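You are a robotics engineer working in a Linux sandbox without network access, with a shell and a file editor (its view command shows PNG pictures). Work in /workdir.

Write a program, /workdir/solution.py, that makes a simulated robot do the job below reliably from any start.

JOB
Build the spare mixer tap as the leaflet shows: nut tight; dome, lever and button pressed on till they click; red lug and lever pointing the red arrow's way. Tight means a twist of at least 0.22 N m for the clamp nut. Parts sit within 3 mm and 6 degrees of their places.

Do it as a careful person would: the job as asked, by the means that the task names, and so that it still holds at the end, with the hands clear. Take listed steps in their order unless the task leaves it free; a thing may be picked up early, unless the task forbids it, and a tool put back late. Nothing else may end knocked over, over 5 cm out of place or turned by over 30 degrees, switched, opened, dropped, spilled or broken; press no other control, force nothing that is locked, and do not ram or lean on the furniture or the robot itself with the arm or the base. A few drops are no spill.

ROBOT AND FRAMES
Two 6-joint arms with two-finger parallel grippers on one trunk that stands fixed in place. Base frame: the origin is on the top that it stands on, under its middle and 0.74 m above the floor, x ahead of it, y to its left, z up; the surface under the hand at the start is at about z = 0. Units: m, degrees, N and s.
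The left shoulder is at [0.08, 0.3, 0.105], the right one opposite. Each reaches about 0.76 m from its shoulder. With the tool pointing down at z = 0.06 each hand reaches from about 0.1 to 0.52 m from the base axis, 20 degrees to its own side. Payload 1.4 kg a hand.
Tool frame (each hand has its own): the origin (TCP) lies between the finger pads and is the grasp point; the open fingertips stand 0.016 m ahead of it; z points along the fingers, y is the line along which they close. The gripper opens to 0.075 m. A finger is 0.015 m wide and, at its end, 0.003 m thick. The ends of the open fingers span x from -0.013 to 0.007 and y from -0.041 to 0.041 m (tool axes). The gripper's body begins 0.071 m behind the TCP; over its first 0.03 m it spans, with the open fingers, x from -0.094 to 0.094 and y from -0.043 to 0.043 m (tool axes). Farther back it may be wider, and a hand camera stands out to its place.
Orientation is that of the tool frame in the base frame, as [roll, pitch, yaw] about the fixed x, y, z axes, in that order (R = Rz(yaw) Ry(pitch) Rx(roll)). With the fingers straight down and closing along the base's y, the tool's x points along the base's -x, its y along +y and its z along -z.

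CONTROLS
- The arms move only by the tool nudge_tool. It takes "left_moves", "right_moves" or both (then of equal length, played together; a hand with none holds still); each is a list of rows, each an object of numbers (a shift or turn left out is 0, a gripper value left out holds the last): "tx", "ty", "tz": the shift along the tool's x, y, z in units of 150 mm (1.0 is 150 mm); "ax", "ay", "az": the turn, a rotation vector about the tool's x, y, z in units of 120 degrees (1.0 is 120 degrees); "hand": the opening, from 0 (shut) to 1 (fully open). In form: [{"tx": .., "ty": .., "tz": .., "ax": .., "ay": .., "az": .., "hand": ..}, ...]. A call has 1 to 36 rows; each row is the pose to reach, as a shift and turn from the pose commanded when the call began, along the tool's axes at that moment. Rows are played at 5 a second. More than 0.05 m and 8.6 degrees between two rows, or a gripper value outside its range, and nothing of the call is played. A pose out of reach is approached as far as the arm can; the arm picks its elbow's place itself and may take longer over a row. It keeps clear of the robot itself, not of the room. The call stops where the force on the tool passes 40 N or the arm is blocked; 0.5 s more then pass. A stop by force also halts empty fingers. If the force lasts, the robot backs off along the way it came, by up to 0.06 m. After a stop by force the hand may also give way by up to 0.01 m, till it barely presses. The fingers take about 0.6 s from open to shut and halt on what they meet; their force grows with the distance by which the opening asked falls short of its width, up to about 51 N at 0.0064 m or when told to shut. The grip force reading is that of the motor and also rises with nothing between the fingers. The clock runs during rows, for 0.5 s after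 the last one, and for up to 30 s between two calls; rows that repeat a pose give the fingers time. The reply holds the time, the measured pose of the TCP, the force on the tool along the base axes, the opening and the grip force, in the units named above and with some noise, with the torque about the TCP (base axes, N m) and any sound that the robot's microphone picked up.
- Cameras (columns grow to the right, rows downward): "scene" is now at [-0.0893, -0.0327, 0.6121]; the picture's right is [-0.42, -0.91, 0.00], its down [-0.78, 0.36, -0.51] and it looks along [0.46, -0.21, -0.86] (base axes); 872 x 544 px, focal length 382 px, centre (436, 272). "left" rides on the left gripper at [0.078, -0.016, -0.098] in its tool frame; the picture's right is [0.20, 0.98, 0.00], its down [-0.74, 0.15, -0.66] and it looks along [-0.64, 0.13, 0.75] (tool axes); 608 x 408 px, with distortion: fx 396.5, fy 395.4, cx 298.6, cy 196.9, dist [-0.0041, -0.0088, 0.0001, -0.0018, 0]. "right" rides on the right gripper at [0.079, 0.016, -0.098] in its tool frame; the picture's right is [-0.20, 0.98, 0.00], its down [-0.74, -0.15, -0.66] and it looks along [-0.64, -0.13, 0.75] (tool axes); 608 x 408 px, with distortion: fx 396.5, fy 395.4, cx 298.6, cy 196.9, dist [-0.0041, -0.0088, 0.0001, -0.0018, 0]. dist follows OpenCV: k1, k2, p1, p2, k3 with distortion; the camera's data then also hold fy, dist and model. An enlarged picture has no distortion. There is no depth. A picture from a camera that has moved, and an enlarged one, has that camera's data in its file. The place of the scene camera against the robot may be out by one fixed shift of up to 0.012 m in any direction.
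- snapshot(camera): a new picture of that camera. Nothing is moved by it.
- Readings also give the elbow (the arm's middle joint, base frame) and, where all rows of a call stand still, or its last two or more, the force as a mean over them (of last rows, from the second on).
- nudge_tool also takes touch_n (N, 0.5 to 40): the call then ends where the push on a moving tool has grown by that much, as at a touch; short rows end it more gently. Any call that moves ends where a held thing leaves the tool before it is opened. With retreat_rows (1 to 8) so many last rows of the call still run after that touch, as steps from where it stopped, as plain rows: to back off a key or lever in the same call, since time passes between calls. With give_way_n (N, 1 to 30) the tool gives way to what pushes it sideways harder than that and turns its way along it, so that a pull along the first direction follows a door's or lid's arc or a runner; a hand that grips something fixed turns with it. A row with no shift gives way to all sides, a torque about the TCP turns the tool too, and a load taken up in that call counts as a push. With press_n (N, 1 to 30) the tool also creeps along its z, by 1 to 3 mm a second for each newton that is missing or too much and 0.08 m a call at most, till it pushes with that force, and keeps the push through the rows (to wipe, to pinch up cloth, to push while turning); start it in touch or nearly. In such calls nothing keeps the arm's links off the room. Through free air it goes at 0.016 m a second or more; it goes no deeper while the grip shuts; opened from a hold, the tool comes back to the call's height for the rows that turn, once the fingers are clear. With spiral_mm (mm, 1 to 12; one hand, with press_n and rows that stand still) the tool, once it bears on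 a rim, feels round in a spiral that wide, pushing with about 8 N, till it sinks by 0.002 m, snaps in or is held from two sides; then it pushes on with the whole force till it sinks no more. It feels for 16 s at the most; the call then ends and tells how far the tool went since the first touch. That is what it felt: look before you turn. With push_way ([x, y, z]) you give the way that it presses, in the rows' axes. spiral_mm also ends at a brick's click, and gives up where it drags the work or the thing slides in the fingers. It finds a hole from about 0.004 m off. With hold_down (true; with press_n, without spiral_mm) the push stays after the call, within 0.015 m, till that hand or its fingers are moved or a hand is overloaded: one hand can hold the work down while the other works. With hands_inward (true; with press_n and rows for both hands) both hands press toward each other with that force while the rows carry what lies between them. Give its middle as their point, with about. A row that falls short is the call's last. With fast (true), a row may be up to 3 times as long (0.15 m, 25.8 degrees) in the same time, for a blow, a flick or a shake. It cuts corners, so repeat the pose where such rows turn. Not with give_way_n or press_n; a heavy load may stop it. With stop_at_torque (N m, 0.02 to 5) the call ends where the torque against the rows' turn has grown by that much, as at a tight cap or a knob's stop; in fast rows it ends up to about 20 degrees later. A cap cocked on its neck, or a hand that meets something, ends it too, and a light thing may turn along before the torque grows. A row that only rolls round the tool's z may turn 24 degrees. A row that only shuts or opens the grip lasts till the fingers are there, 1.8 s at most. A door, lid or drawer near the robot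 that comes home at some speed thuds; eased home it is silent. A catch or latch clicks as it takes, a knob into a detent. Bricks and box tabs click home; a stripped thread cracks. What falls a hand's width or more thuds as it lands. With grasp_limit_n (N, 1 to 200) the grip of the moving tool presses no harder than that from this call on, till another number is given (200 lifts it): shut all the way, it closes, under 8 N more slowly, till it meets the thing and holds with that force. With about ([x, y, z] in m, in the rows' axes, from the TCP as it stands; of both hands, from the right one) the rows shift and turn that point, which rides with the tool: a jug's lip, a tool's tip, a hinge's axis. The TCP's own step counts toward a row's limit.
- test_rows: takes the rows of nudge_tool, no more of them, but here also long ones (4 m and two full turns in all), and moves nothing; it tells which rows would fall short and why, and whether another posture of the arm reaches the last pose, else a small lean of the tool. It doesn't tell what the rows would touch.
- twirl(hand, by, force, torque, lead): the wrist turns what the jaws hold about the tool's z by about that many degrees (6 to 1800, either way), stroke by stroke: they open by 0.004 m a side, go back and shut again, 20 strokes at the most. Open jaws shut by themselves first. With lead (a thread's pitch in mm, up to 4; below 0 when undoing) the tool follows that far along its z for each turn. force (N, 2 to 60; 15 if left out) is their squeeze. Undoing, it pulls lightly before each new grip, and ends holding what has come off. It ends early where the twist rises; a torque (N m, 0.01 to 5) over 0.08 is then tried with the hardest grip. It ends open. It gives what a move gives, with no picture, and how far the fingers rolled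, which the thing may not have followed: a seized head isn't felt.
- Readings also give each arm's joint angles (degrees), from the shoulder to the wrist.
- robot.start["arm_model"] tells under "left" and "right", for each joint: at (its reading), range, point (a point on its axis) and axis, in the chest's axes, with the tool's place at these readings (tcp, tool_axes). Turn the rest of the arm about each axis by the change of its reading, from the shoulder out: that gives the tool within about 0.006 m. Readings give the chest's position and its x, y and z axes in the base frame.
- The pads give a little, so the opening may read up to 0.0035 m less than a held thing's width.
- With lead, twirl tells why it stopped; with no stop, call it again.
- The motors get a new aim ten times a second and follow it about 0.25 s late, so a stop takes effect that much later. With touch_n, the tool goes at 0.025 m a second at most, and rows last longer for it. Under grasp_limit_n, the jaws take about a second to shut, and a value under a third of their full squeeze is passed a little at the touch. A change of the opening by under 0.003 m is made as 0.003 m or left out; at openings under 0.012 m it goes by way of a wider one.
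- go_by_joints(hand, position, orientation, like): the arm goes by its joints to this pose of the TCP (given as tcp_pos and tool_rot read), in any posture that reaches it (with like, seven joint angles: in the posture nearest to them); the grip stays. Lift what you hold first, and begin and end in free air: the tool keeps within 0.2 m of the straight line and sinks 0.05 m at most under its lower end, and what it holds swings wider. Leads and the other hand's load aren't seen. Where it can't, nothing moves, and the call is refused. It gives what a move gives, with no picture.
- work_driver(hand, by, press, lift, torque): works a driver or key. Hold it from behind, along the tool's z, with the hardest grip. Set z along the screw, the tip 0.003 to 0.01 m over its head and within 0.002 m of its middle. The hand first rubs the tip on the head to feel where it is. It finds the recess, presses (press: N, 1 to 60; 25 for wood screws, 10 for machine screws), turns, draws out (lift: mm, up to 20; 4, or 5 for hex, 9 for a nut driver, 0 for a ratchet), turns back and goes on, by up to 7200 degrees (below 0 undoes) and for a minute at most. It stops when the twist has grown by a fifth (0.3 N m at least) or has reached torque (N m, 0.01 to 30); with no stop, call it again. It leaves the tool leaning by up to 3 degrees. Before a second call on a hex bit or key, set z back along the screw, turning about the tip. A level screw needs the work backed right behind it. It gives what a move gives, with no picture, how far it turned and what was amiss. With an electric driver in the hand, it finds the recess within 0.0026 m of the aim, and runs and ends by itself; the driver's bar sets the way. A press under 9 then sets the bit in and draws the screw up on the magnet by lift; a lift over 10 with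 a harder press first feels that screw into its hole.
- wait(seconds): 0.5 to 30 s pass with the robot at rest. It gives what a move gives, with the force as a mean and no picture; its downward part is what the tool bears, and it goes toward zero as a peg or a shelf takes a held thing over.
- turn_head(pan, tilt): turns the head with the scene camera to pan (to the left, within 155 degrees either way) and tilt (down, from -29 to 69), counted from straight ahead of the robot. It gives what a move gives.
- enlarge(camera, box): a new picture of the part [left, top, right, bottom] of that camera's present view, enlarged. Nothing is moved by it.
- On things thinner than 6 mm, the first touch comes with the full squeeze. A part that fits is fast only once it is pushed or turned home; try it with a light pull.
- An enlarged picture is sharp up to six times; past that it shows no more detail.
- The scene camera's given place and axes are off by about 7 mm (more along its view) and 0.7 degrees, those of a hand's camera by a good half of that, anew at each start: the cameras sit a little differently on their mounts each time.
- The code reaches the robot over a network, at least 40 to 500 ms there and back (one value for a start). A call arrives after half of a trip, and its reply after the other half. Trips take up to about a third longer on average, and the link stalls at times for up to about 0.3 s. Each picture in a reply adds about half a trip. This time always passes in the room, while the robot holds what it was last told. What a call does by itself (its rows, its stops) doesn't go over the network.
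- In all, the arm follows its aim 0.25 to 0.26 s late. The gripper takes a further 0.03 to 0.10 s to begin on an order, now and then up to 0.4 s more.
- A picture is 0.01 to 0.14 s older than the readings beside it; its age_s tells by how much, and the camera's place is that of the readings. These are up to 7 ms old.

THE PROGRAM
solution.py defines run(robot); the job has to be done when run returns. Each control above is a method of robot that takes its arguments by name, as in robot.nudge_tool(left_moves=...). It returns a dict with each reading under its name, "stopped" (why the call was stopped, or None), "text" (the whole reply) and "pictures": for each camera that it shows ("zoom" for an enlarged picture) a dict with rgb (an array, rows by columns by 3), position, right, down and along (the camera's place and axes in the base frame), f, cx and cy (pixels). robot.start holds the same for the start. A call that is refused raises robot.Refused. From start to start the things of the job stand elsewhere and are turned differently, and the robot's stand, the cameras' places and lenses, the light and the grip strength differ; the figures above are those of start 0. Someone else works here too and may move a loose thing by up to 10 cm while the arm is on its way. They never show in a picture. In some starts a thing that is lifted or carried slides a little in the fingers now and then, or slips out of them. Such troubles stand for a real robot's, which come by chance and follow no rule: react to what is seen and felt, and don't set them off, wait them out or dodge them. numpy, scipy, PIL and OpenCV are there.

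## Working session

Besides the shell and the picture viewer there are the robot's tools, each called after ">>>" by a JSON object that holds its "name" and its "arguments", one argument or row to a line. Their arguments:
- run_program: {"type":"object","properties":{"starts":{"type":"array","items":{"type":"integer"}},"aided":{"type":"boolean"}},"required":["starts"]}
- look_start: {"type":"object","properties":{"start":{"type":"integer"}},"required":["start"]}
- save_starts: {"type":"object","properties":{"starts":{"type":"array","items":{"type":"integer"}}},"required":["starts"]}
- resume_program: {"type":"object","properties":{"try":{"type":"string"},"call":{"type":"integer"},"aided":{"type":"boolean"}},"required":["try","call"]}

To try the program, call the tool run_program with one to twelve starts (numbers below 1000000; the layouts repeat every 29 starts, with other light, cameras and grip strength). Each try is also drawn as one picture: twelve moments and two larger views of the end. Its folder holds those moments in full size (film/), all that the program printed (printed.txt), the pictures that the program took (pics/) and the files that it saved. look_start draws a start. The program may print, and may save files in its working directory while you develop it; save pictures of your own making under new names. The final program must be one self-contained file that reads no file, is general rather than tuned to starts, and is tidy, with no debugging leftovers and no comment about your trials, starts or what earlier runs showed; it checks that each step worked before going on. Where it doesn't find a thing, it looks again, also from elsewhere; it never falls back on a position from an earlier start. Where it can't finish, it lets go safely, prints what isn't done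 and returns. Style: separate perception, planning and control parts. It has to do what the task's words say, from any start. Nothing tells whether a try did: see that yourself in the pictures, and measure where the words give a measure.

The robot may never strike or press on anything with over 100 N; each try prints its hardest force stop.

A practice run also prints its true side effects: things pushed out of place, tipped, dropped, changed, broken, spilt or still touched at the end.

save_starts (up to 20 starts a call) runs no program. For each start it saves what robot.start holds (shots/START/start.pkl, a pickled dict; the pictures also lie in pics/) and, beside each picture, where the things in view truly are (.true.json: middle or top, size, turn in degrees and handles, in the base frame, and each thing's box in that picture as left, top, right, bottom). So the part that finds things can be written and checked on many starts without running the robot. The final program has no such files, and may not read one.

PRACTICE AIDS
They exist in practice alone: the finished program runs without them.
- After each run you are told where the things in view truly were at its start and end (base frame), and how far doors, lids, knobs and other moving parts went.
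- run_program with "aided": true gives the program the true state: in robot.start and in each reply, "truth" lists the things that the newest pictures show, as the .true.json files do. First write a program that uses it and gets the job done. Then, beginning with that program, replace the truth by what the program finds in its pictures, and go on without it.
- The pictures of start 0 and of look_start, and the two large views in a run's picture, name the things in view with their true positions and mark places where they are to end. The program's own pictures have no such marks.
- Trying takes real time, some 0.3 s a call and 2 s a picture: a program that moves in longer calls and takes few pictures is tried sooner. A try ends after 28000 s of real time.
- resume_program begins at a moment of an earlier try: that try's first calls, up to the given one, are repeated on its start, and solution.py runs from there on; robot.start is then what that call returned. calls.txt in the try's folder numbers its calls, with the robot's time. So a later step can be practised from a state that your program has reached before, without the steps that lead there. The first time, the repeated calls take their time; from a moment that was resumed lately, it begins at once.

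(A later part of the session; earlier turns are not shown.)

```bash
cd /workdir; ls; wc -l src/* dev/*.py; cat build.py
```

```text
build.py
dev
pics
runs
shots
solution.py
src
start0
   196 src/a_geometry.py
   168 src/b_shapes.py
   185 src/c_vision.py
   163 src/d_kinematics.py
    77 src/e_locating.py
   498 src/f_planning.py
   157 src/g_control.py
   186 src/h_skills.py
    18 dev/board1.py
    25 dev/board2.py
    31 dev/brdz.py
    19 dev/brdz2.py
    24 dev/brdz3.py
    31 dev/common.py
    42 dev/ctl0.py
    35 dev/errm.py
    34 dev/exp1.py
    19 dev/exp2.py
    42 dev/exp3.py
    35 dev/exp4.py
    44 dev/exp5.py
    34 dev/fing.py
    26 dev/fing2.py
    38 dev/fing3.py
   106 dev/hooks.py
    20 dev/k0.py
    56 dev/kin.py
   134 dev/lib.py
    17 dev/mkcal.py
    14 dev/mont.py
    39 dev/plan1.py
   298 dev/pre.py
    13 dev/q.py
    31 dev/shp1.py
    40 dev/shp2.py
    34 dev/shp3.py
    36 dev/v.py
  2965 total
#!/usr/bin/env python
"""build.py [exp file] [state.pkl]  -> solution.py"""
import sys,glob,base64,zlib
s=''.join(open(f).read() for f in sorted(glob.glob('/workdir/src/[a-y]_*.py')))
if len(sys.argv)>1:
    st=repr(base64.b64encode(zlib.compress(open(sys.argv[2],'rb').read()))) if len(sys.argv)>2 else 'None'
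    s+=open('/workdir/dev/hooks.py').read()+open('/workdir/dev/common.py').read()+'STATE='+st+'\n'+open(sys.argv[1]).read()
compile(s,'solution.py','exec');open('/workdir/solution.py','w').write(s);print(len(s.split('\n')),'lines')
```

```bash
cd /workdir; cat src/a_geometry.py src/b_shapes.py
```

```text
import math

import cv2
import numpy as np
from scipy.optimize import least_squares
from scipy.sparse.csgraph import dijkstra
from scipy.spatial import ConvexHull
from scipy.spatial.transform import Rotation

# ======================================================================================
# GEOMETRY: poses are 4x4 matrices, lengths are metres, angles are radians
# ======================================================================================

MM = 0.001
DEG = math.pi / 180
UP = np.array([0.0, 0.0, 1.0])


def pose(position=(0, 0, 0), rotation=None):
    T = np.eye(4)
    T[:3, 3] = position
    if rotation is not None:
        T[:3, :3] = rotation
    return T


def shift(x=0.0, y=0.0, z=0.0):
    return pose((x, y, z))


def turn_x(a):
    c, s = math.cos(a), math.sin(a)
    return np.array([[1, 0, 0, 0], [0, c, -s, 0], [0, s, c, 0], [0, 0, 0, 1.0]])


def turn_y(a):
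    c, s = math.cos(a), math.sin(a)
    return np.array([[c, 0, s, 0], [0, 1, 0, 0], [-s, 0, c, 0], [0, 0, 0, 1.0]])


def turn_z(a):
    c, s = math.cos(a), math.sin(a)
    return np.array([[c, -s, 0, 0], [s, c, 0, 0], [0, 0, 1, 0], [0, 0, 0, 1.0]])


def twist(x):
    """Pose from six numbers: a shift and a rotation vector."""
    return pose(x[:3], cv2.Rodrigues(np.array(x[3:6], float))[0])


def untwist(T):
    return np.r_[T[:3, 3], Rotation.from_matrix(T[:3, :3]).as_rotvec()]


def inv(T):
    return pose(-T[:3, :3].T @ T[:3, 3], T[:3, :3].T)


def apply(T, points):
    return np.asarray(points) @ T[:3, :3].T + T[:3, 3]


def carried(T, points):
    """The points (n x 3) under each pose of a stack."""
    return points @ np.swapaxes(T[..., :3, :3], -1, -2) + T[..., None, :3, 3]


def moved(T, x):
    """T shifted and turned about its own origin, along the axes of its parent frame."""
    D = twist(x)
    return pose(T[:3, 3] + D[:3, 3], D[:3, :3] @ T[:3, :3])


def offset(A, B):
    """The six numbers with which moved() takes A to B."""
    return np.r_[B[:3, 3] - A[:3, 3], Rotation.from_matrix(B[:3, :3] @ A[:3, :3].T).as_rotvec()]


def raised(T, height):
    return shift(z=height) @ T


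def unit(v):
    return v / (np.linalg.norm(v, axis=-1, keepdims=True) + 1e-12)


def norm(v):
    return float(np.linalg.norm(v))


def wrap(a):
    return (a + math.pi) % (2 * math.pi) - math.pi


def yaw_of(T):
    return math.atan2(T[1, 0] - T[0, 1], T[0, 0] + T[1, 1])


def tilt_of(T):
    return math.acos(min(1.0, max(-1.0, T[2, 2])))


class Mesh:
    """Closed or open triangle surface that knows which of its edges show in a picture."""

    def __init__(self, vertices, faces, lines=(), crease=50 * DEG):
        self.vertices, self.faces = np.array(vertices, float), np.array(faces, int).reshape(-1, 3)
        a, b, c = self.vertices[self.faces].transpose(1, 0, 2)
        self.normals = unit(np.cross(b - a, c - a))
        owners = {}
        for k, face in enumerate(self.faces.tolist()):
            for i in range(3):
                owners.setdefault(tuple(sorted((face[i], face[i - 1]))), []).append(k)
        self.edges = np.array(list(owners), int).reshape(-1, 2)
        self.sides = np.array([(o[0], o[-1]) for o in owners.values()], int).reshape(-1, 2)
        bend = (self.normals[self.sides[:, 0]] * self.normals[self.sides[:, 1]]).sum(1)
        drawn = {tuple(sorted(line)) for line in lines}
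        self.sharp = (bend < math.cos(crease)) | np.array([e in drawn for e in owners])

    def __add__(self, other):
        both = object.__new__(Mesh)
        count = len(self.vertices)
        both.vertices = np.vstack([self.vertices, other.vertices])
        both.faces = np.vstack([self.faces, other.faces + count])
        both.normals = np.vstack([self.normals, other.normals])
        both.edges = np.vstack([self.edges, other.edges + count])
        both.sides = np.vstack([self.sides, other.sides + len(self.faces)])
        both.sharp = np.r_[self.sharp, other.sharp]
        return both

    def at(self, T):
        placed = object.__new__(Mesh)
        placed.__dict__.update(self.__dict__, vertices=apply(T, self.vertices), normals=self.normals @ T[:3, :3].T)
        return placed

    def facing(self, eye):
        return ((eye - self.vertices[self.faces[:, 0]]) * self.normals).sum(1) > 0

    def outline(self, eye):
        """Vertex pairs of the creases and contours that face the eye."""
        front = self.facing(eye)[self.sides]
        return self.edges[(front[:, 0] != front[:, 1]) | (self.sharp & front.any(1))]

    def hides(self, eye, points, gap=0.8 * MM):
        """Which of the points lie behind this surface, seen from the eye."""
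        a, b, c = (self.vertices[self.faces[self.facing(eye)]] - eye).transpose(1, 0, 2)
        rays = points - eye
        volume = (a * np.cross(b, c)).sum(1)
        u, v, w = (rays.astype(np.float32) @ (np.cross(p, q) / volume[:, None]).T.astype(np.float32)
                   for p, q in ((b, c), (c, a), (a, b)))
        beyond = 1 + gap / np.linalg.norm(rays, axis=1, keepdims=True)
        return ((u > 1e-5) & (v > 1e-5) & (w > 1e-5) & (u + v + w > beyond)).any(1)


def loft(loops, drawn=(), caps=True, crease=50 * DEG):
    """Skin over loops of equal length, each anticlockwise seen from the next; drawn loops always show."""
    count = len(loops[0])
    faces = []
    for base in range(0, count * (len(loops) - 1), count):
        for i in range(count):
            j = (i + 1) % count
            faces += [(base + i, base + j, base + count + j), (base + i, base + count + j, base + count + i)]
    if caps:
        last = count * (len(loops) - 1)
        for i in range(1, count - 1):
            faces += [(0, i + 1, i), (last, last + i, last + i + 1)]
    lines = [(k * count + i, k * count + (i + 1) % count) for k in drawn for i in range(count)]
    return Mesh(np.vstack(loops), faces, lines, crease)


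def lathe(profile, drawn=(), caps=True, sides=40, crease=50 * DEG):
    """Turned body from (radius, height) pairs in millimetres, outside upward and inside downward."""
    a = np.arange(sides) * 2 * math.pi / sides
    grow = MM * (1 + (math.pi / sides) ** 2 / 3)
    return loft([np.c_[r * grow * np.cos(a), r * grow * np.sin(a), np.full(sides, z * MM)] for r, z in profile],
                drawn, caps, crease)


def prism(outline, low, high):
    """Upright prism over a convex anticlockwise outline, in millimetres."""
    return loft([np.c_[outline, np.full(len(outline), z)] * MM for z in (low, high)])


def box(x0, x1, y0, y1, z0, z1):
    return prism([(x0, y0), (x1, y0), (x1, y1), (x0, y1)], z0, z1)


def hull(points, crease=25 * DEG):
    """Convex body round points in millimetres."""
    points = np.array(points, float) * MM
    body = ConvexHull(points)
    faces = body.simplices.copy()
    a, b, c = points[faces].transpose(1, 0, 2)
    flipped = (np.cross(b - a, c - a) * body.equations[:, :3]).sum(1) < 0
    faces[flipped] = faces[flipped, ::-1]
    return Mesh(points, faces, crease=crease)


# ======================================================================================
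# SHAPES of the parts, the fixtures and the fingers, in millimetres
# A part's frame has its origin under its axis and x toward its lug, handle or nozzle.
# ======================================================================================

def block(x0, x1, y0, y1, z0, z1, rounding=0.0):
    """Solid for collision tests: (pose, half sizes, radius of the upright corners)."""
    low, high = np.array([x0, y0, z0]) * MM, np.array([x1, y1, z1]) * MM
    return pose((low + high) / 2), (high - low) / 2, rounding * MM


def disc(radius, z0, z1, x=0.0, y=0.0):
    return block(x - radius, x + radius, y - radius, y + radius, z0, z1, radius)


def rod(a, b, radius):
    """Round solid between two (x, z) points."""
    (x0, z0), (x1, z1) = a, b
    T = shift((x0 + x1) / 2 * MM, 0, (z0 + z1) / 2 * MM) @ turn_y(math.atan2(x1 - x0, z1 - z0))
    return T, np.array([radius, radius, math.hypot(x1 - x0, z1 - z0) / 2 + 1]) * MM, radius * MM


def placed(solids, T):
    return [(T @ where, half, rounding) for where, half, rounding in solids]


def stadium(half_width, half_length):
    a = np.linspace(0, math.pi, 17)
    end = np.c_[half_width * np.cos(a), half_length - half_width + half_width * np.sin(a)]
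    return np.vstack([end, -end])


def slab(levels):
    """Plate with round ends, from (half width, half length, height) levels."""
    return loft([np.c_[stadium(w, n), np.full(34, z)] * MM for w, n, z in levels], crease=60 * DEG)


def hole(radius, top, y=0.0):
    """Rim of a hole in a flat face."""
    return lathe([(radius + 0.3, top + 0.05), (radius, top + 0.05)], drawn=(1,), caps=False).at(shift(y=y * MM))


def pipe(path, hub, sides=20):
    """Bent pipe along (x, z, radius) stations that grows out of an upright hub of that radius."""
    path = np.array(path, float)
    runs = unit(np.diff(path[:, :2], axis=0))
    tangents = unit(np.vstack([runs[:1], runs[1:] + runs[:-1], runs[-1:]]))
    a = np.arange(sides) * 2 * math.pi / sides
    loops = [np.c_[x - tz * r * np.sin(a), r * np.cos(a), z + tx * r * np.sin(a)]
             for (x, z, r), (tx, tz) in zip(path, tangents)]
    loops[0] += np.outer(np.sqrt(hub ** 2 - loops[0][:, 1] ** 2) - loops[0][:, 0], (1, 0, runs[0, 1] / runs[0, 0]))
    return loft([loop * MM for loop in loops], caps=False, crease=70 * DEG)


class Shape:
    """What a thing looks like (mesh) and what it is in the way of (solids)."""

    def __init__(self, name, mesh, solids, weight=0.0, balance=(0, 0, 0)):
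        self.name, self.mesh, self.solids = name, mesh, solids
        self.weight, self.balance = weight, np.array(balance) * MM
        self.top = float(mesh.vertices[:, 2].max())
        self.middle = (mesh.vertices.min(0) + mesh.vertices.max(0)) / 2
        self.radius = float(np.linalg.norm(mesh.vertices - self.middle, axis=1).max())
        self.skin = np.vstack([skin_of(solid) for solid in solids])


def skin_of(solid):
    """Points spread over the rims of a solid."""
    T, half, rounding = solid
    a = np.arange(8) * math.pi / 4 + math.pi / 8
    way = np.c_[np.cos(a), np.sin(a)]
    corners = np.sign(way) * (half[:2] - rounding) + way * rounding
    rim = np.vstack([np.linspace(p, q, max(1, int(norm(p - q) / 0.025)), endpoint=False)
                     for p, q in zip(corners, np.roll(corners, 1, axis=0))])
    heights = np.linspace(-half[2], half[2], 2 + int(half[2] / 0.02))
    return apply(T, np.vstack([np.c_[rim, np.full(len(rim), z)] for z in heights]))


DECK = 40.9
POST_TOP = 127.0
PIN_Y = 95.75
SPOUT_PATH = [(24, 20.9, 11.2), (62, 51.0, 11.8), (100, 83.5, 13.1), (120, 97.6, 13.6), (140, 106.5, 15.6),
              (156, 111.8, 17.4), (164.5, 111.0, 17.8), (170.7, 105.6, 17.3), (177.9, 92.5, 16.6)]


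def board_mesh():
    mesh = box(-80, 80, -150, 150, 4.3, DECK) + lathe(
        [(18.75, DECK), (18.75, 68.2), (18.75, 70.7), (18.75, 97.3), (18.75, 99.7), (18.75, 112.3), (17.8, 113.3),
         (17.8, 124.2), (16.5, POST_TOP), (14.9, POST_TOP), (14.3, 126.2), (14.3, 102)],
        drawn=(1, 2, 3, 4, 10), crease=80 * DEG)
    for side in (-1, 1):
        mesh += box(13.8, 17.6, *sorted((side * 3.6, side * 6.0)), 113.1, 127.2)
        mesh += lathe([(2.77, DECK), (2.77, DECK + 6.7), (1.2, DECK + 10.7)], sides=12).at(shift(y=side * PIN_Y * MM))
    arrow = np.array([(53.5, -11, DECK + 0.1), (73.5, 0, DECK + 0.1), (53.5, 11, DECK + 0.1)]) * MM
    return mesh + Mesh(arrow, [(0, 1, 2)], [(0, 1), (1, 2), (0, 2)])


def lever_mesh():
    hub = lathe([(18.05, 0), (18.05, 17.2), (16.07, 21.4), (3.8, 22.2), (3.8, 26.4), (3.0, 27.4)],
                drawn=(2,), crease=70 * DEG)
    stations = [(16, 7.66, 14.2, 17.2), (62.8, 6.4, 28.1, 31), (68, 3.7, 28.9, 33)]
    return hub + loft([np.array([(x, -y, a), (x, y, a), (x, y, b), (x, -y, b)]) * MM for x, y, a, b in stations])


def leaflet_mesh():
    return loft([np.array([(-96.5, y, 0), (37, y, 265), (96.5, y, 0)]) * MM for y in (-210, 210)], crease=20 * DEG)


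BOARD = Shape("board", board_mesh(),
              [block(-80, 80, -150, 150, 0, DECK), disc(18.75, DECK, POST_TOP),
               disc(3, DECK, DECK + 11, y=PIN_Y), disc(3, DECK, DECK + 11, y=-PIN_Y)])
LEAFLET = Shape("leaflet", leaflet_mesh(),
                placed([block(0, 40, -212, 212, -5, 299)], shift(x=-98 * MM) @ turn_y(26.8 * DEG))
                + [block(-20, 98, -212, 212, 0, 150)])
STAND = Shape("spout stand", box(-36, 194, -36, 36, 0, 14) + lathe([(17.5, 14), (17.5, 57)]),
              [block(-36, 194, -36, 36, 0, 14), disc(17.5, 14, 57)])
REST = Shape("plate rest", box(-85, 85, 58, 70, 0, 14) + box(-85, 85, -70, -58, 0, 14),
             [block(-85, 85, 58, 70, 0, 14), block(-85, 85, -70, -58, 0, 14), block(-7, 7, -60, 60, 0, 10)])
GASKET = Shape("gasket",
               slab([(28, 127, 0), (28, 127, 4)]) + hole(19.4, 4) + hole(3.5, 4, y=PIN_Y) + hole(3.5, 4, y=-PIN_Y),
               [block(-28, 28, -127, 127, 0, 4, 28)])
PLATE = Shape("deck plate", slab([(27.5, 126, 0), (27.5, 126, 7.5), (26.6, 125.1, 10), (24.5, 123, 11)]) + hole(19.4, 11),
              [block(-27.5, 27.5, -126, 126, 0, 11, 27.5)], weight=1.5)
RING = Shape("bearing ring",
             lathe([(19, 7.2), (19, 0.9), (19.8, 0), (23.5, 0), (24, 0.6), (24, 7.5), (23.5, 8), (19.8, 8), (19, 7.2)],
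                   drawn=(0, 5, 6, 7), caps=False, crease=60 * DEG),
             [disc(24, 0, 8)])
SPOUT = Shape("spout",
              lathe([(19.25, 39.9), (19.25, 1.1), (24.7, 1.1), (24.7, 41), (20.4, 41), (19.25, 39.9)],
                    drawn=(0, 4), caps=False, crease=80 * DEG) + pipe(SPOUT_PATH, 24.7),
              [disc(24.7, 0, 41)] + [rod(a[:2], b[:2], (a[2] + b[2]) / 2) for a, b in zip(SPOUT_PATH, SPOUT_PATH[1:])],
              weight=3.5, balance=(100, 0, 75))
CARTRIDGE = Shape("cartridge",
                  lathe([(14, 0), (14, 25.6), (13.2, 26.4), (9.1, 26.4), (9.1, 31), (8.3, 31.8)],
                        drawn=(1,), crease=80 * DEG)
                  + box(-3.5, 3.5, -5.1, 5.1, 31.8, 51.5) + box(13, 17.3, -2.9, 2.9, 9, 21),
                  [disc(14, 0, 26.4), disc(9.1, 26.4, 31.8), block(-3.5, 3.5, -5.1, 5.1, 31.8, 51.5),
                   block(13, 17.3, -2.9, 2.9, 9, 21)])
NUT = Shape("clamp nut", lathe([(21.4, 0), (21.4, 16.6), (20.3, 17.7), (9.6, 17.7), (9.6, 13.7)],
                               drawn=(2, 3, 4), crease=80 * DEG), [disc(21.5, 0, 18)])
DOME = Shape("dome", lathe([(25, 0), (25, 16), (24.2, 21.5), (21.2, 24.2), (17, 25.7), (9.7, 25.7), (9.7, 20.9)],
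                           crease=80 * DEG), [disc(25, 0, 26)])
LEVER = Shape("lever", lever_mesh(), [disc(18, 0, 22), disc(3.8, 22, 27.4), rod((16, 15.7), (68, 31), 7)])
BUTTON = Shape("button", lathe([(8.5, 0), (8.5, 8.2), (5, 9.9), (0.3, 10.5)], drawn=(1,), crease=80 * DEG),
               [disc(8.5, 0, 10.5)])

# Sections of a finger: z, back edge x, inner face y at the back and at the front, outer face y at the front.
FINGER_SECTIONS = [(-62.8, -95.4, 4.7, 3.8, 21.4), (-50, -93.2, 3.5, 3.1, 21.5), (-40, -57.1, 2.5, 2.5, 17.5),
                   (-28, -43.3, 1.2, 1.7, 12.6), (-16, -30.7, 0, 1, 7.55), (-6, -24, 0, 1, 5.07),
                   (4, -17.1, 0, 1, 3.56), (16.4, -5.1, 0, 0.7, 1.3)]
FINGER_FRONT = 6.5
FINGERTIP = np.array([1.0, 0.0, 16.3]) * MM
FULL_OPENING = 75 * MM


def finger_mesh(side):
    loops = [np.array([(back, y_back, z), (FINGER_FRONT, y_front, z), (FINGER_FRONT, outer, z),
                       (back, min(outer, y_back + 10), z)]) for z, back, y_back, y_front, outer in FINGER_SECTIONS]
    return loft([(loop * (1, side, 1))[::side] * MM for loop in loops])


FINGERS = {side: finger_mesh(side) for side in (1, -1)}


def fingers_at(opening):
    return FINGERS[1].at(shift(y=opening / 2)) + FINGERS[-1].at(shift(y=-opening / 2))
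```

```bash
cd /workdir; cat src/c_vision.py src/d_kinematics.py src/e_locating.py
```

```text
# ======================================================================================
# PERCEPTION: pictures, and fitting the outline of a known shape to their edges
# ======================================================================================

class View:
    """A picture with its lens; T is the camera's pose in the base frame as far as it is known."""

    def __init__(self, picture):
        self.rgb = np.ascontiguousarray(picture["rgb"][:, :, :3]).astype(np.uint8)
        self.height, self.width = self.rgb.shape[:2]
        self.focal = np.array([picture["f"], picture.get("fy", picture["f"])], float)
        self.centre = np.array([picture["cx"], picture["cy"]], float) - 0.5
        self.dist = np.array(picture.get("dist", np.zeros(5)), float)
        u, _, vt = np.linalg.svd(np.array([picture["right"], picture["down"], picture["along"]], float).T)
        self.T = self.told = pose(picture["position"], u @ vt)
        self._slopes = None

    def pixels(self, points):
        """Pixels of points given in the camera's frame."""
        xy = points[..., :2] / np.maximum(points[..., 2:], 1e-3)
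        if self.dist.any():
            k1, k2, p1, p2, k3 = self.dist
            x, y = xy[..., 0], xy[..., 1]
            r2 = np.minimum(x * x + y * y, 1.5)
            gain = 1 + r2 * (k1 + r2 * (k2 + r2 * k3))
            xy = np.stack([x * gain + 2 * p1 * x * y + p2 * (r2 + 2 * x * x),
                           y * gain + 2 * p2 * x * y + p1 * (r2 + 2 * y * y)], -1)
        return xy * self.focal + self.centre

    def project(self, points):
        return self.pixels(apply(inv(self.T), points))

    def inside(self, uv, border=3):
        return ((uv >= border) & (uv <= (self.width - 1 - border, self.height - 1 - border))).all(-1)

    def on_plane(self, uv, height):
        """Base-frame points at that height which show at these pixels."""
        xy = (np.asarray(uv, float) - self.centre) / self.focal
        rays = np.concatenate([xy, np.ones_like(xy[..., :1])], -1) @ self.T[:3, :3].T
        return self.T[:3, 3] + rays * (height - self.T[2, 3]) / np.minimum(rays[..., 2:], -1e-3)

    def slopes(self):
        """Colour gradients along x and y, and the size of the grain in them."""
        if self._slopes is None:
            smooth = cv2.GaussianBlur(np.sqrt(self.rgb.astype(np.float32) + 12) * 20, (0, 0), 0.9)
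            gx, gy = (cv2.Scharr(smooth, -1, dx, 1 - dx, scale=1 / 32) for dx in (1, 0))
            grain = max(0.25, float(np.median(np.linalg.norm(gx[::5, ::5], axis=2))))
            self._slopes = gx, gy, grain
        return self._slopes

    def edges_across(self, uv, normals, reach):
        """For each point the offsets and strengths (0 to 1) of the edges along its normal."""
        gx, gy, grain = self.slopes()
        steps = np.arange(-reach - 1, reach + 2, dtype=np.float32)
        where = (uv[:, None] + normals[:, None] * steps[:, None]).astype(np.float32)
        sx, sy = (cv2.remap(g, where, None, cv2.INTER_LINEAR) for g in (gx, gy))
        nx, ny = normals[:, 0, None, None], normals[:, 1, None, None]
        across = np.linalg.norm(sx * nx + sy * ny, axis=2)
        along = np.linalg.norm(sx * ny - sy * nx, axis=2)[:, 1:-1]
        before, here, after = across[:, :-2], across[:, 1:-1], across[:, 2:]
        peak = (here >= before) & (here > after)
        offsets = steps[1:-1] + np.where(peak, 0.5 * (before - after) / np.minimum(before - 2 * here + after, -1e-6), 0)
        clear = np.maximum(here - 1.5 * along - grain, 0)
        return offsets, peak * clear / (clear + 4 * grain)


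class Trace:
    """Points on the visible outline of a mesh at pose T (camera frame), evenly spaced in the picture."""

    def __init__(self, view, mesh, T, blockers=(), count=260):
        eye = inv(T)[:3, 3]
        pairs = mesh.outline(eye)
        ends = apply(T, mesh.vertices[pairs])
        ahead = (ends[:, :, 2] > 0.02).any(1)
        pairs, ends = pairs[ahead], ends[ahead]
        depth = np.maximum(ends[:, :, 2].mean(1), 0.05)
        span = np.linalg.norm(np.cross(ends[:, 1] - ends[:, 0], unit(ends.mean(1))), axis=1) / depth * view.focal[0]
        total = np.r_[0, np.cumsum(span)]
        spacing = min(max(total[-1] / (1.6 * count), 1.5), 9.0)
        marks = np.arange(spacing / 2, total[-1], spacing)
        k = np.searchsorted(total, marks) - 1
        self.pairs, self.share = pairs[k], ((marks - total[k]) / span[k])[:, None]
        points = apply(T, self.points(mesh))
        keep = view.inside(view.pixels(points)) & (points[:, 2] > 0.02)
        for other, where in ((mesh, T), *blockers):
            back = inv(where)
            if keep.any():
                keep[keep] = ~other.hides(back[:3, 3], apply(back, points[keep]))
        self.pairs, self.share, points = self.pairs[keep], self.share[keep], points[keep]
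        self.uv = view.pixels(points)
        run = unit(mesh.vertices[self.pairs[:, 1]] - mesh.vertices[self.pairs[:, 0]]) @ T[:3, :3].T
        tangents = unit(view.pixels(points + 1e-4 * run) - self.uv)
        self.normals = np.c_[-tangents[:, 1], tangents[:, 0]]
        self.spacing = spacing

    def points(self, mesh):
        return mesh.vertices[self.pairs[:, 0]] * (1 - self.share) + mesh.vertices[self.pairs[:, 1]] * self.share


class Fit:
    """Adjusts parameters until the outlines of meshes lie on the edges in pictures.

    scene(x) gives (view, mesh, pose in the camera's frame) for each thing to be matched; spread is how far
    each parameter is expected to lie from zero; blockers are (mesh, pose) that only hide things.
    """

    def __init__(self, scene, spread, blockers=(), start=None):
        self.scene, self.spread, self.blockers = scene, np.array(spread, float), list(blockers)
        self.x = np.zeros(len(spread)) if start is None else np.array(start, float)
        self.information = np.diag(self.spread ** -2)
        self.support, self.supports, self.count = 0.0, [], 0

    def _linearise(self):
        things = self.scene(self.x)
        traces = [Trace(view, mesh, T, [(m, W) for v, m, W in things if v is view and m is not mesh] + self.blockers)
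                  for view, mesh, T in things]
        columns = []
        for step in np.eye(len(self.x)) * 1e-5:
            columns.append(np.vstack([view.pixels(apply(T, trace.points(mesh))) - trace.uv
                                      for (view, mesh, T), trace in zip(self.scene(self.x + step), traces)]) / 1e-5)
        return things, traces, np.stack(columns, -1)

    def slide(self, reach):
        """Finds the shift in the (one) picture that best lays the outlines on its edges, and takes it up."""
        things, traces, motion = self._linearise()
        if len(motion) < 12:
            return self
        gx, gy, grain = things[0][0].slopes()
        scale = max(1, int(reach / 22))
        size = np.sqrt((gx ** 2 + gy ** 2).sum(2))
        weight = 1 / (size + 5 * grain) ** 2
        field = np.dstack([((gx ** 2 - gy ** 2).sum(2)) * weight, 2 * (gx * gy).sum(2) * weight])
        field = cv2.GaussianBlur(field, (0, 0), 0.8 + 0.7 * scale)[::scale, ::scale]
        r = int(reach / scale) + 1
        field = np.pad(field, ((r, r + 1), (r, r + 1), (0, 0)))
        uv = np.round(np.vstack([t.uv for t in traces]) / scale).astype(int)
        nx, ny = np.vstack([t.normals for t in traces]).T
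        score = np.zeros((2 * r + 1, 2 * r + 1), np.float32)
        for (u, v), way in zip(uv, np.c_[nx * nx - ny * ny, 2 * nx * ny].astype(np.float32)):
            score += field[v:v + 2 * r + 1, u:u + 2 * r + 1] @ way
        rows, cols = np.mgrid[-r:r + 1, -r:r + 1]
        best = np.unravel_index(np.argmax(score * (1 - 0.15 * (rows ** 2 + cols ** 2) / r ** 2)), score.shape)
        J = motion.reshape(-1, len(self.x))
        wanted = np.tile([cols[best] * scale, rows[best] * scale], len(uv))
        self.x += np.linalg.solve(J.T @ J / len(J) + np.diag(self.spread ** -2), J.T @ wanted / len(J))
        return self

    def settle(self, reach=6.0, finest=0.7):
        """Draws the outlines onto the nearest edges, first loosely and then tightly."""
        prior = np.diag(self.spread ** -2)
        width = reach / 2
        while True:
            things, traces, motion = self._linearise()
            if len(motion) < 12:
                self.support, self.supports, self.count = 0.0, [0.0] * len(things), 0
                return self
            J = np.einsum("nk,nkp->np", np.vstack([t.normals for t in traces]), motion)
            found = [view.edges_across(t.uv, t.normals, int(3 * width + 2)) for (view, _, _), t in zip(things, traces)
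                     if len(t.uv)]
            offsets, strength = (np.vstack(f) for f in zip(*found))
            step = np.zeros(len(self.x))
            for sigma in np.maximum(width * np.array([1, 1, 0.85, 0.7, 0.6, 0.5]), finest):
                miss = offsets - (J @ step)[:, None]
                odds = strength * np.exp(-0.5 * (miss / sigma) ** 2)
                trust = odds / (odds.sum(1, keepdims=True) + 0.12)
                weight = trust.sum(1) / (sigma ** 2 * 12)
                self.information = J.T @ (J * weight[:, None]) + prior
                pull = J.T @ ((trust * miss).sum(1) / (sigma ** 2 * 12)) - prior @ (self.x + step)
                step += np.linalg.solve(self.information, pull)
            self.x += step
            if width <= 1.5 * finest:
                break
            width *= 0.55
        miss = np.abs(offsets - (J @ step)[:, None])
        hit = ((miss < 1.8 * finest) & (strength > 0.2)).any(1)
        parts = np.split(hit, np.cumsum([len(t.uv) for t in traces])[:-1])
        self.support, self.count = float(hit.mean()), int(hit.sum())
        self.supports = [float(p.mean()) if len(p) else 0.0 for p in parts]
        self.traces, self.hits = traces, parts
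        return self

    def doubt(self):
        return np.sqrt(np.diag(np.linalg.inv(self.information)))


# ======================================================================================
# KINEMATICS of one arm in the frame of its own base; all functions take stacks of inputs
# ======================================================================================

ARM_BASES = {"left": shift(0.06, 0.3, 0.105), "right": shift(0.06, -0.3, 0.105)}
SHOULDER, UPPER_ARM, FOREARM, WRIST = 0.02, 0.264, (0.245, 0.06), 0.074
TOOL_OFFSET = np.array([0.044, 0.0, 0.1663])
TOOL_AXES = np.array([[0, 0, 1.0], [0, 1, 0], [-1, 0, 0]])
JOINT_LOW = np.array([-140, -80, -68, -88, -88, -118]) * DEG
JOINT_HIGH = np.array([140, 110, 66, 88, 88, 118]) * DEG
JOINT_STIFFNESS = np.array([80, 80, 80, 10, 10, 10.0])


def turns(axis, angles):
    """Stack of rotation matrices about the x (0), y (1) or z (2) axis."""
    R = np.zeros(np.shape(angles) + (3, 3))
    i, j = (axis + 1) % 3, (axis + 2) % 3
    R[..., axis, axis] = 1
    R[..., i, i] = R[..., j, j] = np.cos(angles)
    R[..., j, i] = np.sin(angles)
    R[..., i, j] = -R[..., j, i]
    return R


def forward(q):
    """Tool pose, the points of shoulder, elbow, forearm end and wrist, and the axis of the fifth joint."""
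    swing, upper, fore, pitch = q[..., 0], q[..., 1], q[..., 1:3].sum(-1), q[..., 1:4].sum(-1)
    out = np.cumsum([SHOULDER + 0 * upper, UPPER_ARM * np.sin(upper),
                     FOREARM[0] * np.cos(fore) + FOREARM[1] * np.sin(fore), WRIST * np.cos(pitch)], axis=0)
    high = np.cumsum([0 * upper, UPPER_ARM * np.cos(upper),
                      FOREARM[1] * np.cos(fore) - FOREARM[0] * np.sin(fore), -WRIST * np.sin(pitch)], axis=0)
    points = np.moveaxis(np.stack([out * np.cos(swing), out * np.sin(swing), high], -1), 0, -2)
    link = turns(2, swing) @ turns(1, pitch)
    T = np.zeros(q.shape[:-1] + (4, 4))
    T[..., :3, :3] = link @ turns(2, q[..., 4]) @ turns(0, q[..., 5]) @ TOOL_AXES
    T[..., :3, 3] = points[..., 3, :] + T[..., :3, :3] @ TOOL_OFFSET
    T[..., 3, 3] = 1
    return T, points, link[..., 2]


def inverse(T, stretch=False):
    """Joint angles for tool poses; where they are out of reach, not-a-number or else the arm stretched."""
    R = T[..., :3, :3]
    wrist = T[..., :3, 3] - R @ TOOL_OFFSET
    swing = np.arctan2(wrist[..., 1], wrist[..., 0])
    M = turns(2, -swing) @ R @ TOOL_AXES.T
    pitch = np.arctan2(-M[..., 2, 0], M[..., 0, 0])
    out = np.hypot(wrist[..., 0], wrist[..., 1]) - SHOULDER - WRIST * np.cos(pitch)
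    high = wrist[..., 2] + WRIST * np.sin(pitch)
    fore = math.hypot(*FOREARM)
    cosine = (out ** 2 + high ** 2 - UPPER_ARM ** 2 - fore ** 2) / (2 * UPPER_ARM * fore)
    bend = np.arccos(np.where(np.abs(cosine) <= 1, cosine, 1.0 if stretch else np.nan))
    upper = np.arctan2(out, high) - np.arctan2(fore * np.sin(bend), UPPER_ARM + fore * np.cos(bend))
    elbow = bend - math.pi / 2 + math.atan2(FOREARM[1], FOREARM[0])
    return np.stack([swing, upper, elbow, pitch - upper - elbow, np.arcsin(np.clip(M[..., 1, 0], -1, 1)),
                     np.arctan2(-M[..., 1, 2], M[..., 1, 1])], -1)


def joint_margin(q):
    """Least distance of any joint from its end."""
    return np.nan_to_num(np.minimum(q - JOINT_LOW, JOINT_HIGH - q).min(-1), nan=-9.0)


def jacobian(q, point):
    """Shift of a point that rides on the tool, and turn of the tool, for each joint (6 x 6)."""
    T, points, fifth = forward(q)
    level = np.array([-math.sin(q[0]), math.cos(q[0]), 0])
    axes = np.array([UP, level, level, level, fifth, T[:3, 2]])
    origins = np.vstack([np.zeros(3), points, points[3]])
    return np.vstack([np.cross(axes, point - origins).T, axes.T])


def tool_axes(heading, lean):
    """Tool pose with the fingers down, leaning forward toward the heading."""
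    return turn_z(heading) @ turn_y(-lean) @ np.diag([-1.0, 1, -1, 1])


def hand_balls():
    """Balls (x, y, z, radius in metres) that cover the hand, and which finger (-1, 0, 1) moves each."""
    finger = [(5, 1.3, 15, 1.4), (-4, 1.3, 15, 1.4), (5, 1.6, 9, 1.7), (-9, 1.6, 9, 1.7), (4.5, 2.2, 2, 2.3),
              (-16, 2.2, 2, 2.3), (3.5, 3, -7, 3.1), (-22, 3, -7, 3.1), (2.5, 4.2, -17, 4.3), (-14, 4.2, -17, 4.3),
              (-29, 4.2, -17, 4.3), (0.5, 7.2, -29, 6), (-20, 7, -29, 6), (-39, 7, -29, 6), (-1, 10.5, -42, 8),
              (-28, 10, -42, 8), (-54, 9, -45, 7), (-72, 9, -50, 7), (-3, 13, -59, 10), (-30, 13, -59, 10),
              (-60, 13, -59, 10), (-89, 10, -55, 8)]
    body = [(x, y, -78, 12) for x in (-2, -23, -44, -65, -86) for y in (-34, 0, 34)]
    body += [(-44, 0, -105, 32), (-84, 0, -98, 20), (-44, 0, -140, 32), (5, 0, -121, 10), (30, 0, -119, 13),
             (55, 0, -117, 16), (87, 14, -111, 23), (87, -14, -111, 23)]
    balls = np.array(finger + [(x, -y, z, r) for x, y, z, r in finger] + body) * MM
    return balls, np.repeat([1, -1, 0], [len(finger), len(finger), len(body)])


HAND_BALLS, BALL_FINGER = hand_balls()
# Balls on the links: shares of shoulder, elbow, forearm end and wrist, offset along the fifth joint, radius.
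LINK_BALLS = np.array([(0.75, 0.25, 0, 0, 0, 0.045), (0.5, 0.5, 0, 0, 0, 0.045), (0.25, 0.75, 0, 0, 0, 0.045),
                       (0, 1, 0, 0, 0, 0.06), (0, 0.75, 0.25, 0, 0, 0.065), (0, 0.5, 0.5, 0, 0, 0.055),
                       (0, 0.25, 0.75, 0, 0, 0.045), (0, 0, 1, 0, 0, 0.045), (0, 0, 0, 1, 0, 0.04),
                       (0, 0, 0, 1, 0.06, 0.042)])
SIGHTING_WEIGHTS = 1 / np.array([0.5 * MM] * 3 + [0.0018] * 3)


def hand_ball_centres(T, opening):
    return carried(T, HAND_BALLS[:, :3] + np.multiply.outer(np.multiply.outer(opening, BALL_FINGER), (0, 0.5, 0)))


class ArmModel:
    """One arm as it truly stands: its base, joint zeros and camera mount differ from what it reports."""

    SPREAD = np.r_[0.015, 0.008, 0.004, 0.012, 0.015, 0.012,
                   1e-4, 0.008, 0.008, 0.05, 0.05, 0.05,
                   0.0005, 0.0005, 0.0005, 0.004, 0.004, 0.004]

    def __init__(self, side, mount):
        self.side, self.seen_mount, self.sightings = side, mount, []
        self.adopt(np.zeros(len(self.SPREAD)))

    def adopt(self, x):
        self.x = x
        self.base, self.zeros, self.mount = moved(ARM_BASES[self.side], x[:6]), x[6:12], moved(self.seen_mount, x[12:])

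    def tool(self, q):
        """True tool poses at these joint readings."""
        return self.base @ forward(q + self.zeros)[0]

    def joints(self, T):
        """Joint readings at which the tool truly has these poses."""
        return inverse(inv(self.base) @ T) - self.zeros

    def margin(self, q):
        return np.minimum(joint_margin(q), joint_margin(q + self.zeros))

    def balls(self, q, opening):
        """Centres and radii of the balls that cover hand and links."""
        T, points, fifth = forward(q + self.zeros)
        hand = hand_ball_centres(T, opening)
        links = LINK_BALLS[:, :4] @ points + LINK_BALLS[:, 4:5] * fifth[..., None, :]
        return apply(self.base, np.concatenate([hand, links], -2)), np.r_[HAND_BALLS[:, 3], LINK_BALLS[:, 5]]

    def sensitivity(self, q, point):
        """How much each unknown shows, in standard errors, in a view of a point from each set of joints."""
        x, cameras = self.x, []
        for step in np.vstack([0 * x, np.diag(self.SPREAD) * 0.01]):
            self.adopt(x + step)
            cameras.append(self.tool(q) @ self.mount)
        self.adopt(x)
        D = np.array(cameras[1:]) @ np.linalg.inv(cameras[0])
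        effect = np.concatenate([D[..., :3, :3] @ point + D[..., :3, 3] - point, D[..., (2, 0, 1), (1, 2, 0)]], -1)
        return (effect * SIGHTING_WEIGHTS * 100).transpose(1, 2, 0)

    def learn(self, q, seen, truth, weights):
        """Takes in that a thing with the pose truth showed at the pose seen (camera frame), and refits."""
        self.sightings.append((q, seen, truth, weights))
        qs, seens, truths, weights = (np.array(column) for column in zip(*self.sightings))

        def misses(x):
            self.adopt(x)
            T = self.tool(qs) @ self.mount @ seens
            turn = Rotation.from_matrix(T[:, :3, :3] @ truths[:, :3, :3].transpose(0, 2, 1)).as_rotvec()
            miss = (np.c_[T[:, :3, 3] - truths[:, :3, 3], turn] * weights).ravel()
            return np.r_[miss / (1 + (miss / 2.5) ** 2) ** 0.25, x / self.SPREAD]

        self.adopt(least_squares(misses, self.x, x_scale=self.SPREAD, max_nfev=15).x)


# ======================================================================================
# PERCEPTION: exact poses of the fingers, the tap and the parts in a hand camera's view
# ======================================================================================

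POST_MARK = shift(z=0.08)


def best_of(fits):
    return max(fits, key=lambda fit: fit.count * fit.support)


def find_mount(told, views):
    """Pose of a hand's camera in its tool frame, from (view, opening) pairs that show the fingers."""
    fingers = [(view, fingers_at(opening)) for view, opening in views]

    def scene(count):
        return lambda x: [(view, mesh, inv(moved(told, x))) for view, mesh in fingers[:count]]

    spread = [0.004] * 3 + [0.006] * 3
    rough = best_of(Fit(scene(1), spread, start=[0, 0, depth, 0, 0, 0]).slide(24).settle(12)
                    for depth in (-0.004, 0, 0.004))
    fine = Fit(scene(len(fingers)), spread, start=rough.x).settle(8)
    return moved(told, fine.x) if fine.support > 0.3 else told


def sight_board(view, board, blockers, rough):
    """The board's pose in the camera's frame and the fit, where the camera's own pose is in doubt."""
    guess = inv(view.T) @ board.T

    def scene(x):
        return [(view, BOARD.mesh, twist(x) @ guess)]

    spread = [0.008] * 3 + [0.04] * 3
    fit = best_of(Fit(scene, spread, blockers, start=[0, 0, 0, 0, 0, roll]).slide(70 if rough else 30).settle(10)
                  for roll in ((-0.08, -0.04, 0, 0.04, 0.08) if rough else (-0.02, 0.02)))
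    return twist(fit.x) @ guess, fit


def locate(view, mesh, T, spread, blockers, reach, turns_=(0,)):
    """Pose of a thing that lies within about reach of T, and the fit; turns_ are yaws to start from."""
    back = inv(view.T)
    pixels = reach * view.focal[0] / norm(T[:3, 3] - view.T[:3, 3])

    def scene(x):
        return [(view, mesh, back @ moved(T, x))]

    fit = best_of(Fit(scene, spread, blockers, start=[0, 0, 0, 0, 0, yaw]).slide(pixels).settle(max(6, pixels / 4))
                  for yaw in turns_)
    return moved(T, fit.x), fit


def surroundings(T, shape, reach):
    """Points that span the part of a thing near its axis, and some room round it."""
    near = shape.skin[np.linalg.norm(shape.skin[:, :2], axis=1) < 0.075]
    return (apply(T, near)[:, None] + np.vstack([np.eye(3), -np.eye(3)]) * reach).reshape(-1, 3)


def locate_held(view, shape, held, mount, opening, reach, blockers=()):
    """Pose in the tool's frame of a part between the fingers, and the fit."""
    tool, pivot = inv(mount), pose(FINGERTIP * 0.6)
    pixels = reach * view.focal[0] / norm(mount[:3, 3])

    def pose_at(x):
        return pivot @ twist(x) @ inv(pivot) @ held

    def scene(x):
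        return [(view, shape.mesh, tool @ pose_at(x))]

    spread, blockers = [reach / 2, 0.0005, reach / 2, 0.02, 0.12, 0.03], [(fingers_at(opening), tool), *blockers]
    fit = Fit(scene, spread, blockers).slide(pixels).settle(max(6, pixels / 2))
    if fit.support < 0.85:
        swings = (-0.2, -0.12, -0.06, 0.06, 0.12, 0.2) + ((-0.4, -0.3, 0.3, 0.4) if fit.support < 0.6 else ())
        fit = best_of([fit] + [Fit(scene, spread, blockers, start=[0, 0, 0, 0, swing, 0]).slide(pixels)
                               .settle(max(6, pixels / 2)) for swing in swings])
    return pose_at(fit.x), fit
```

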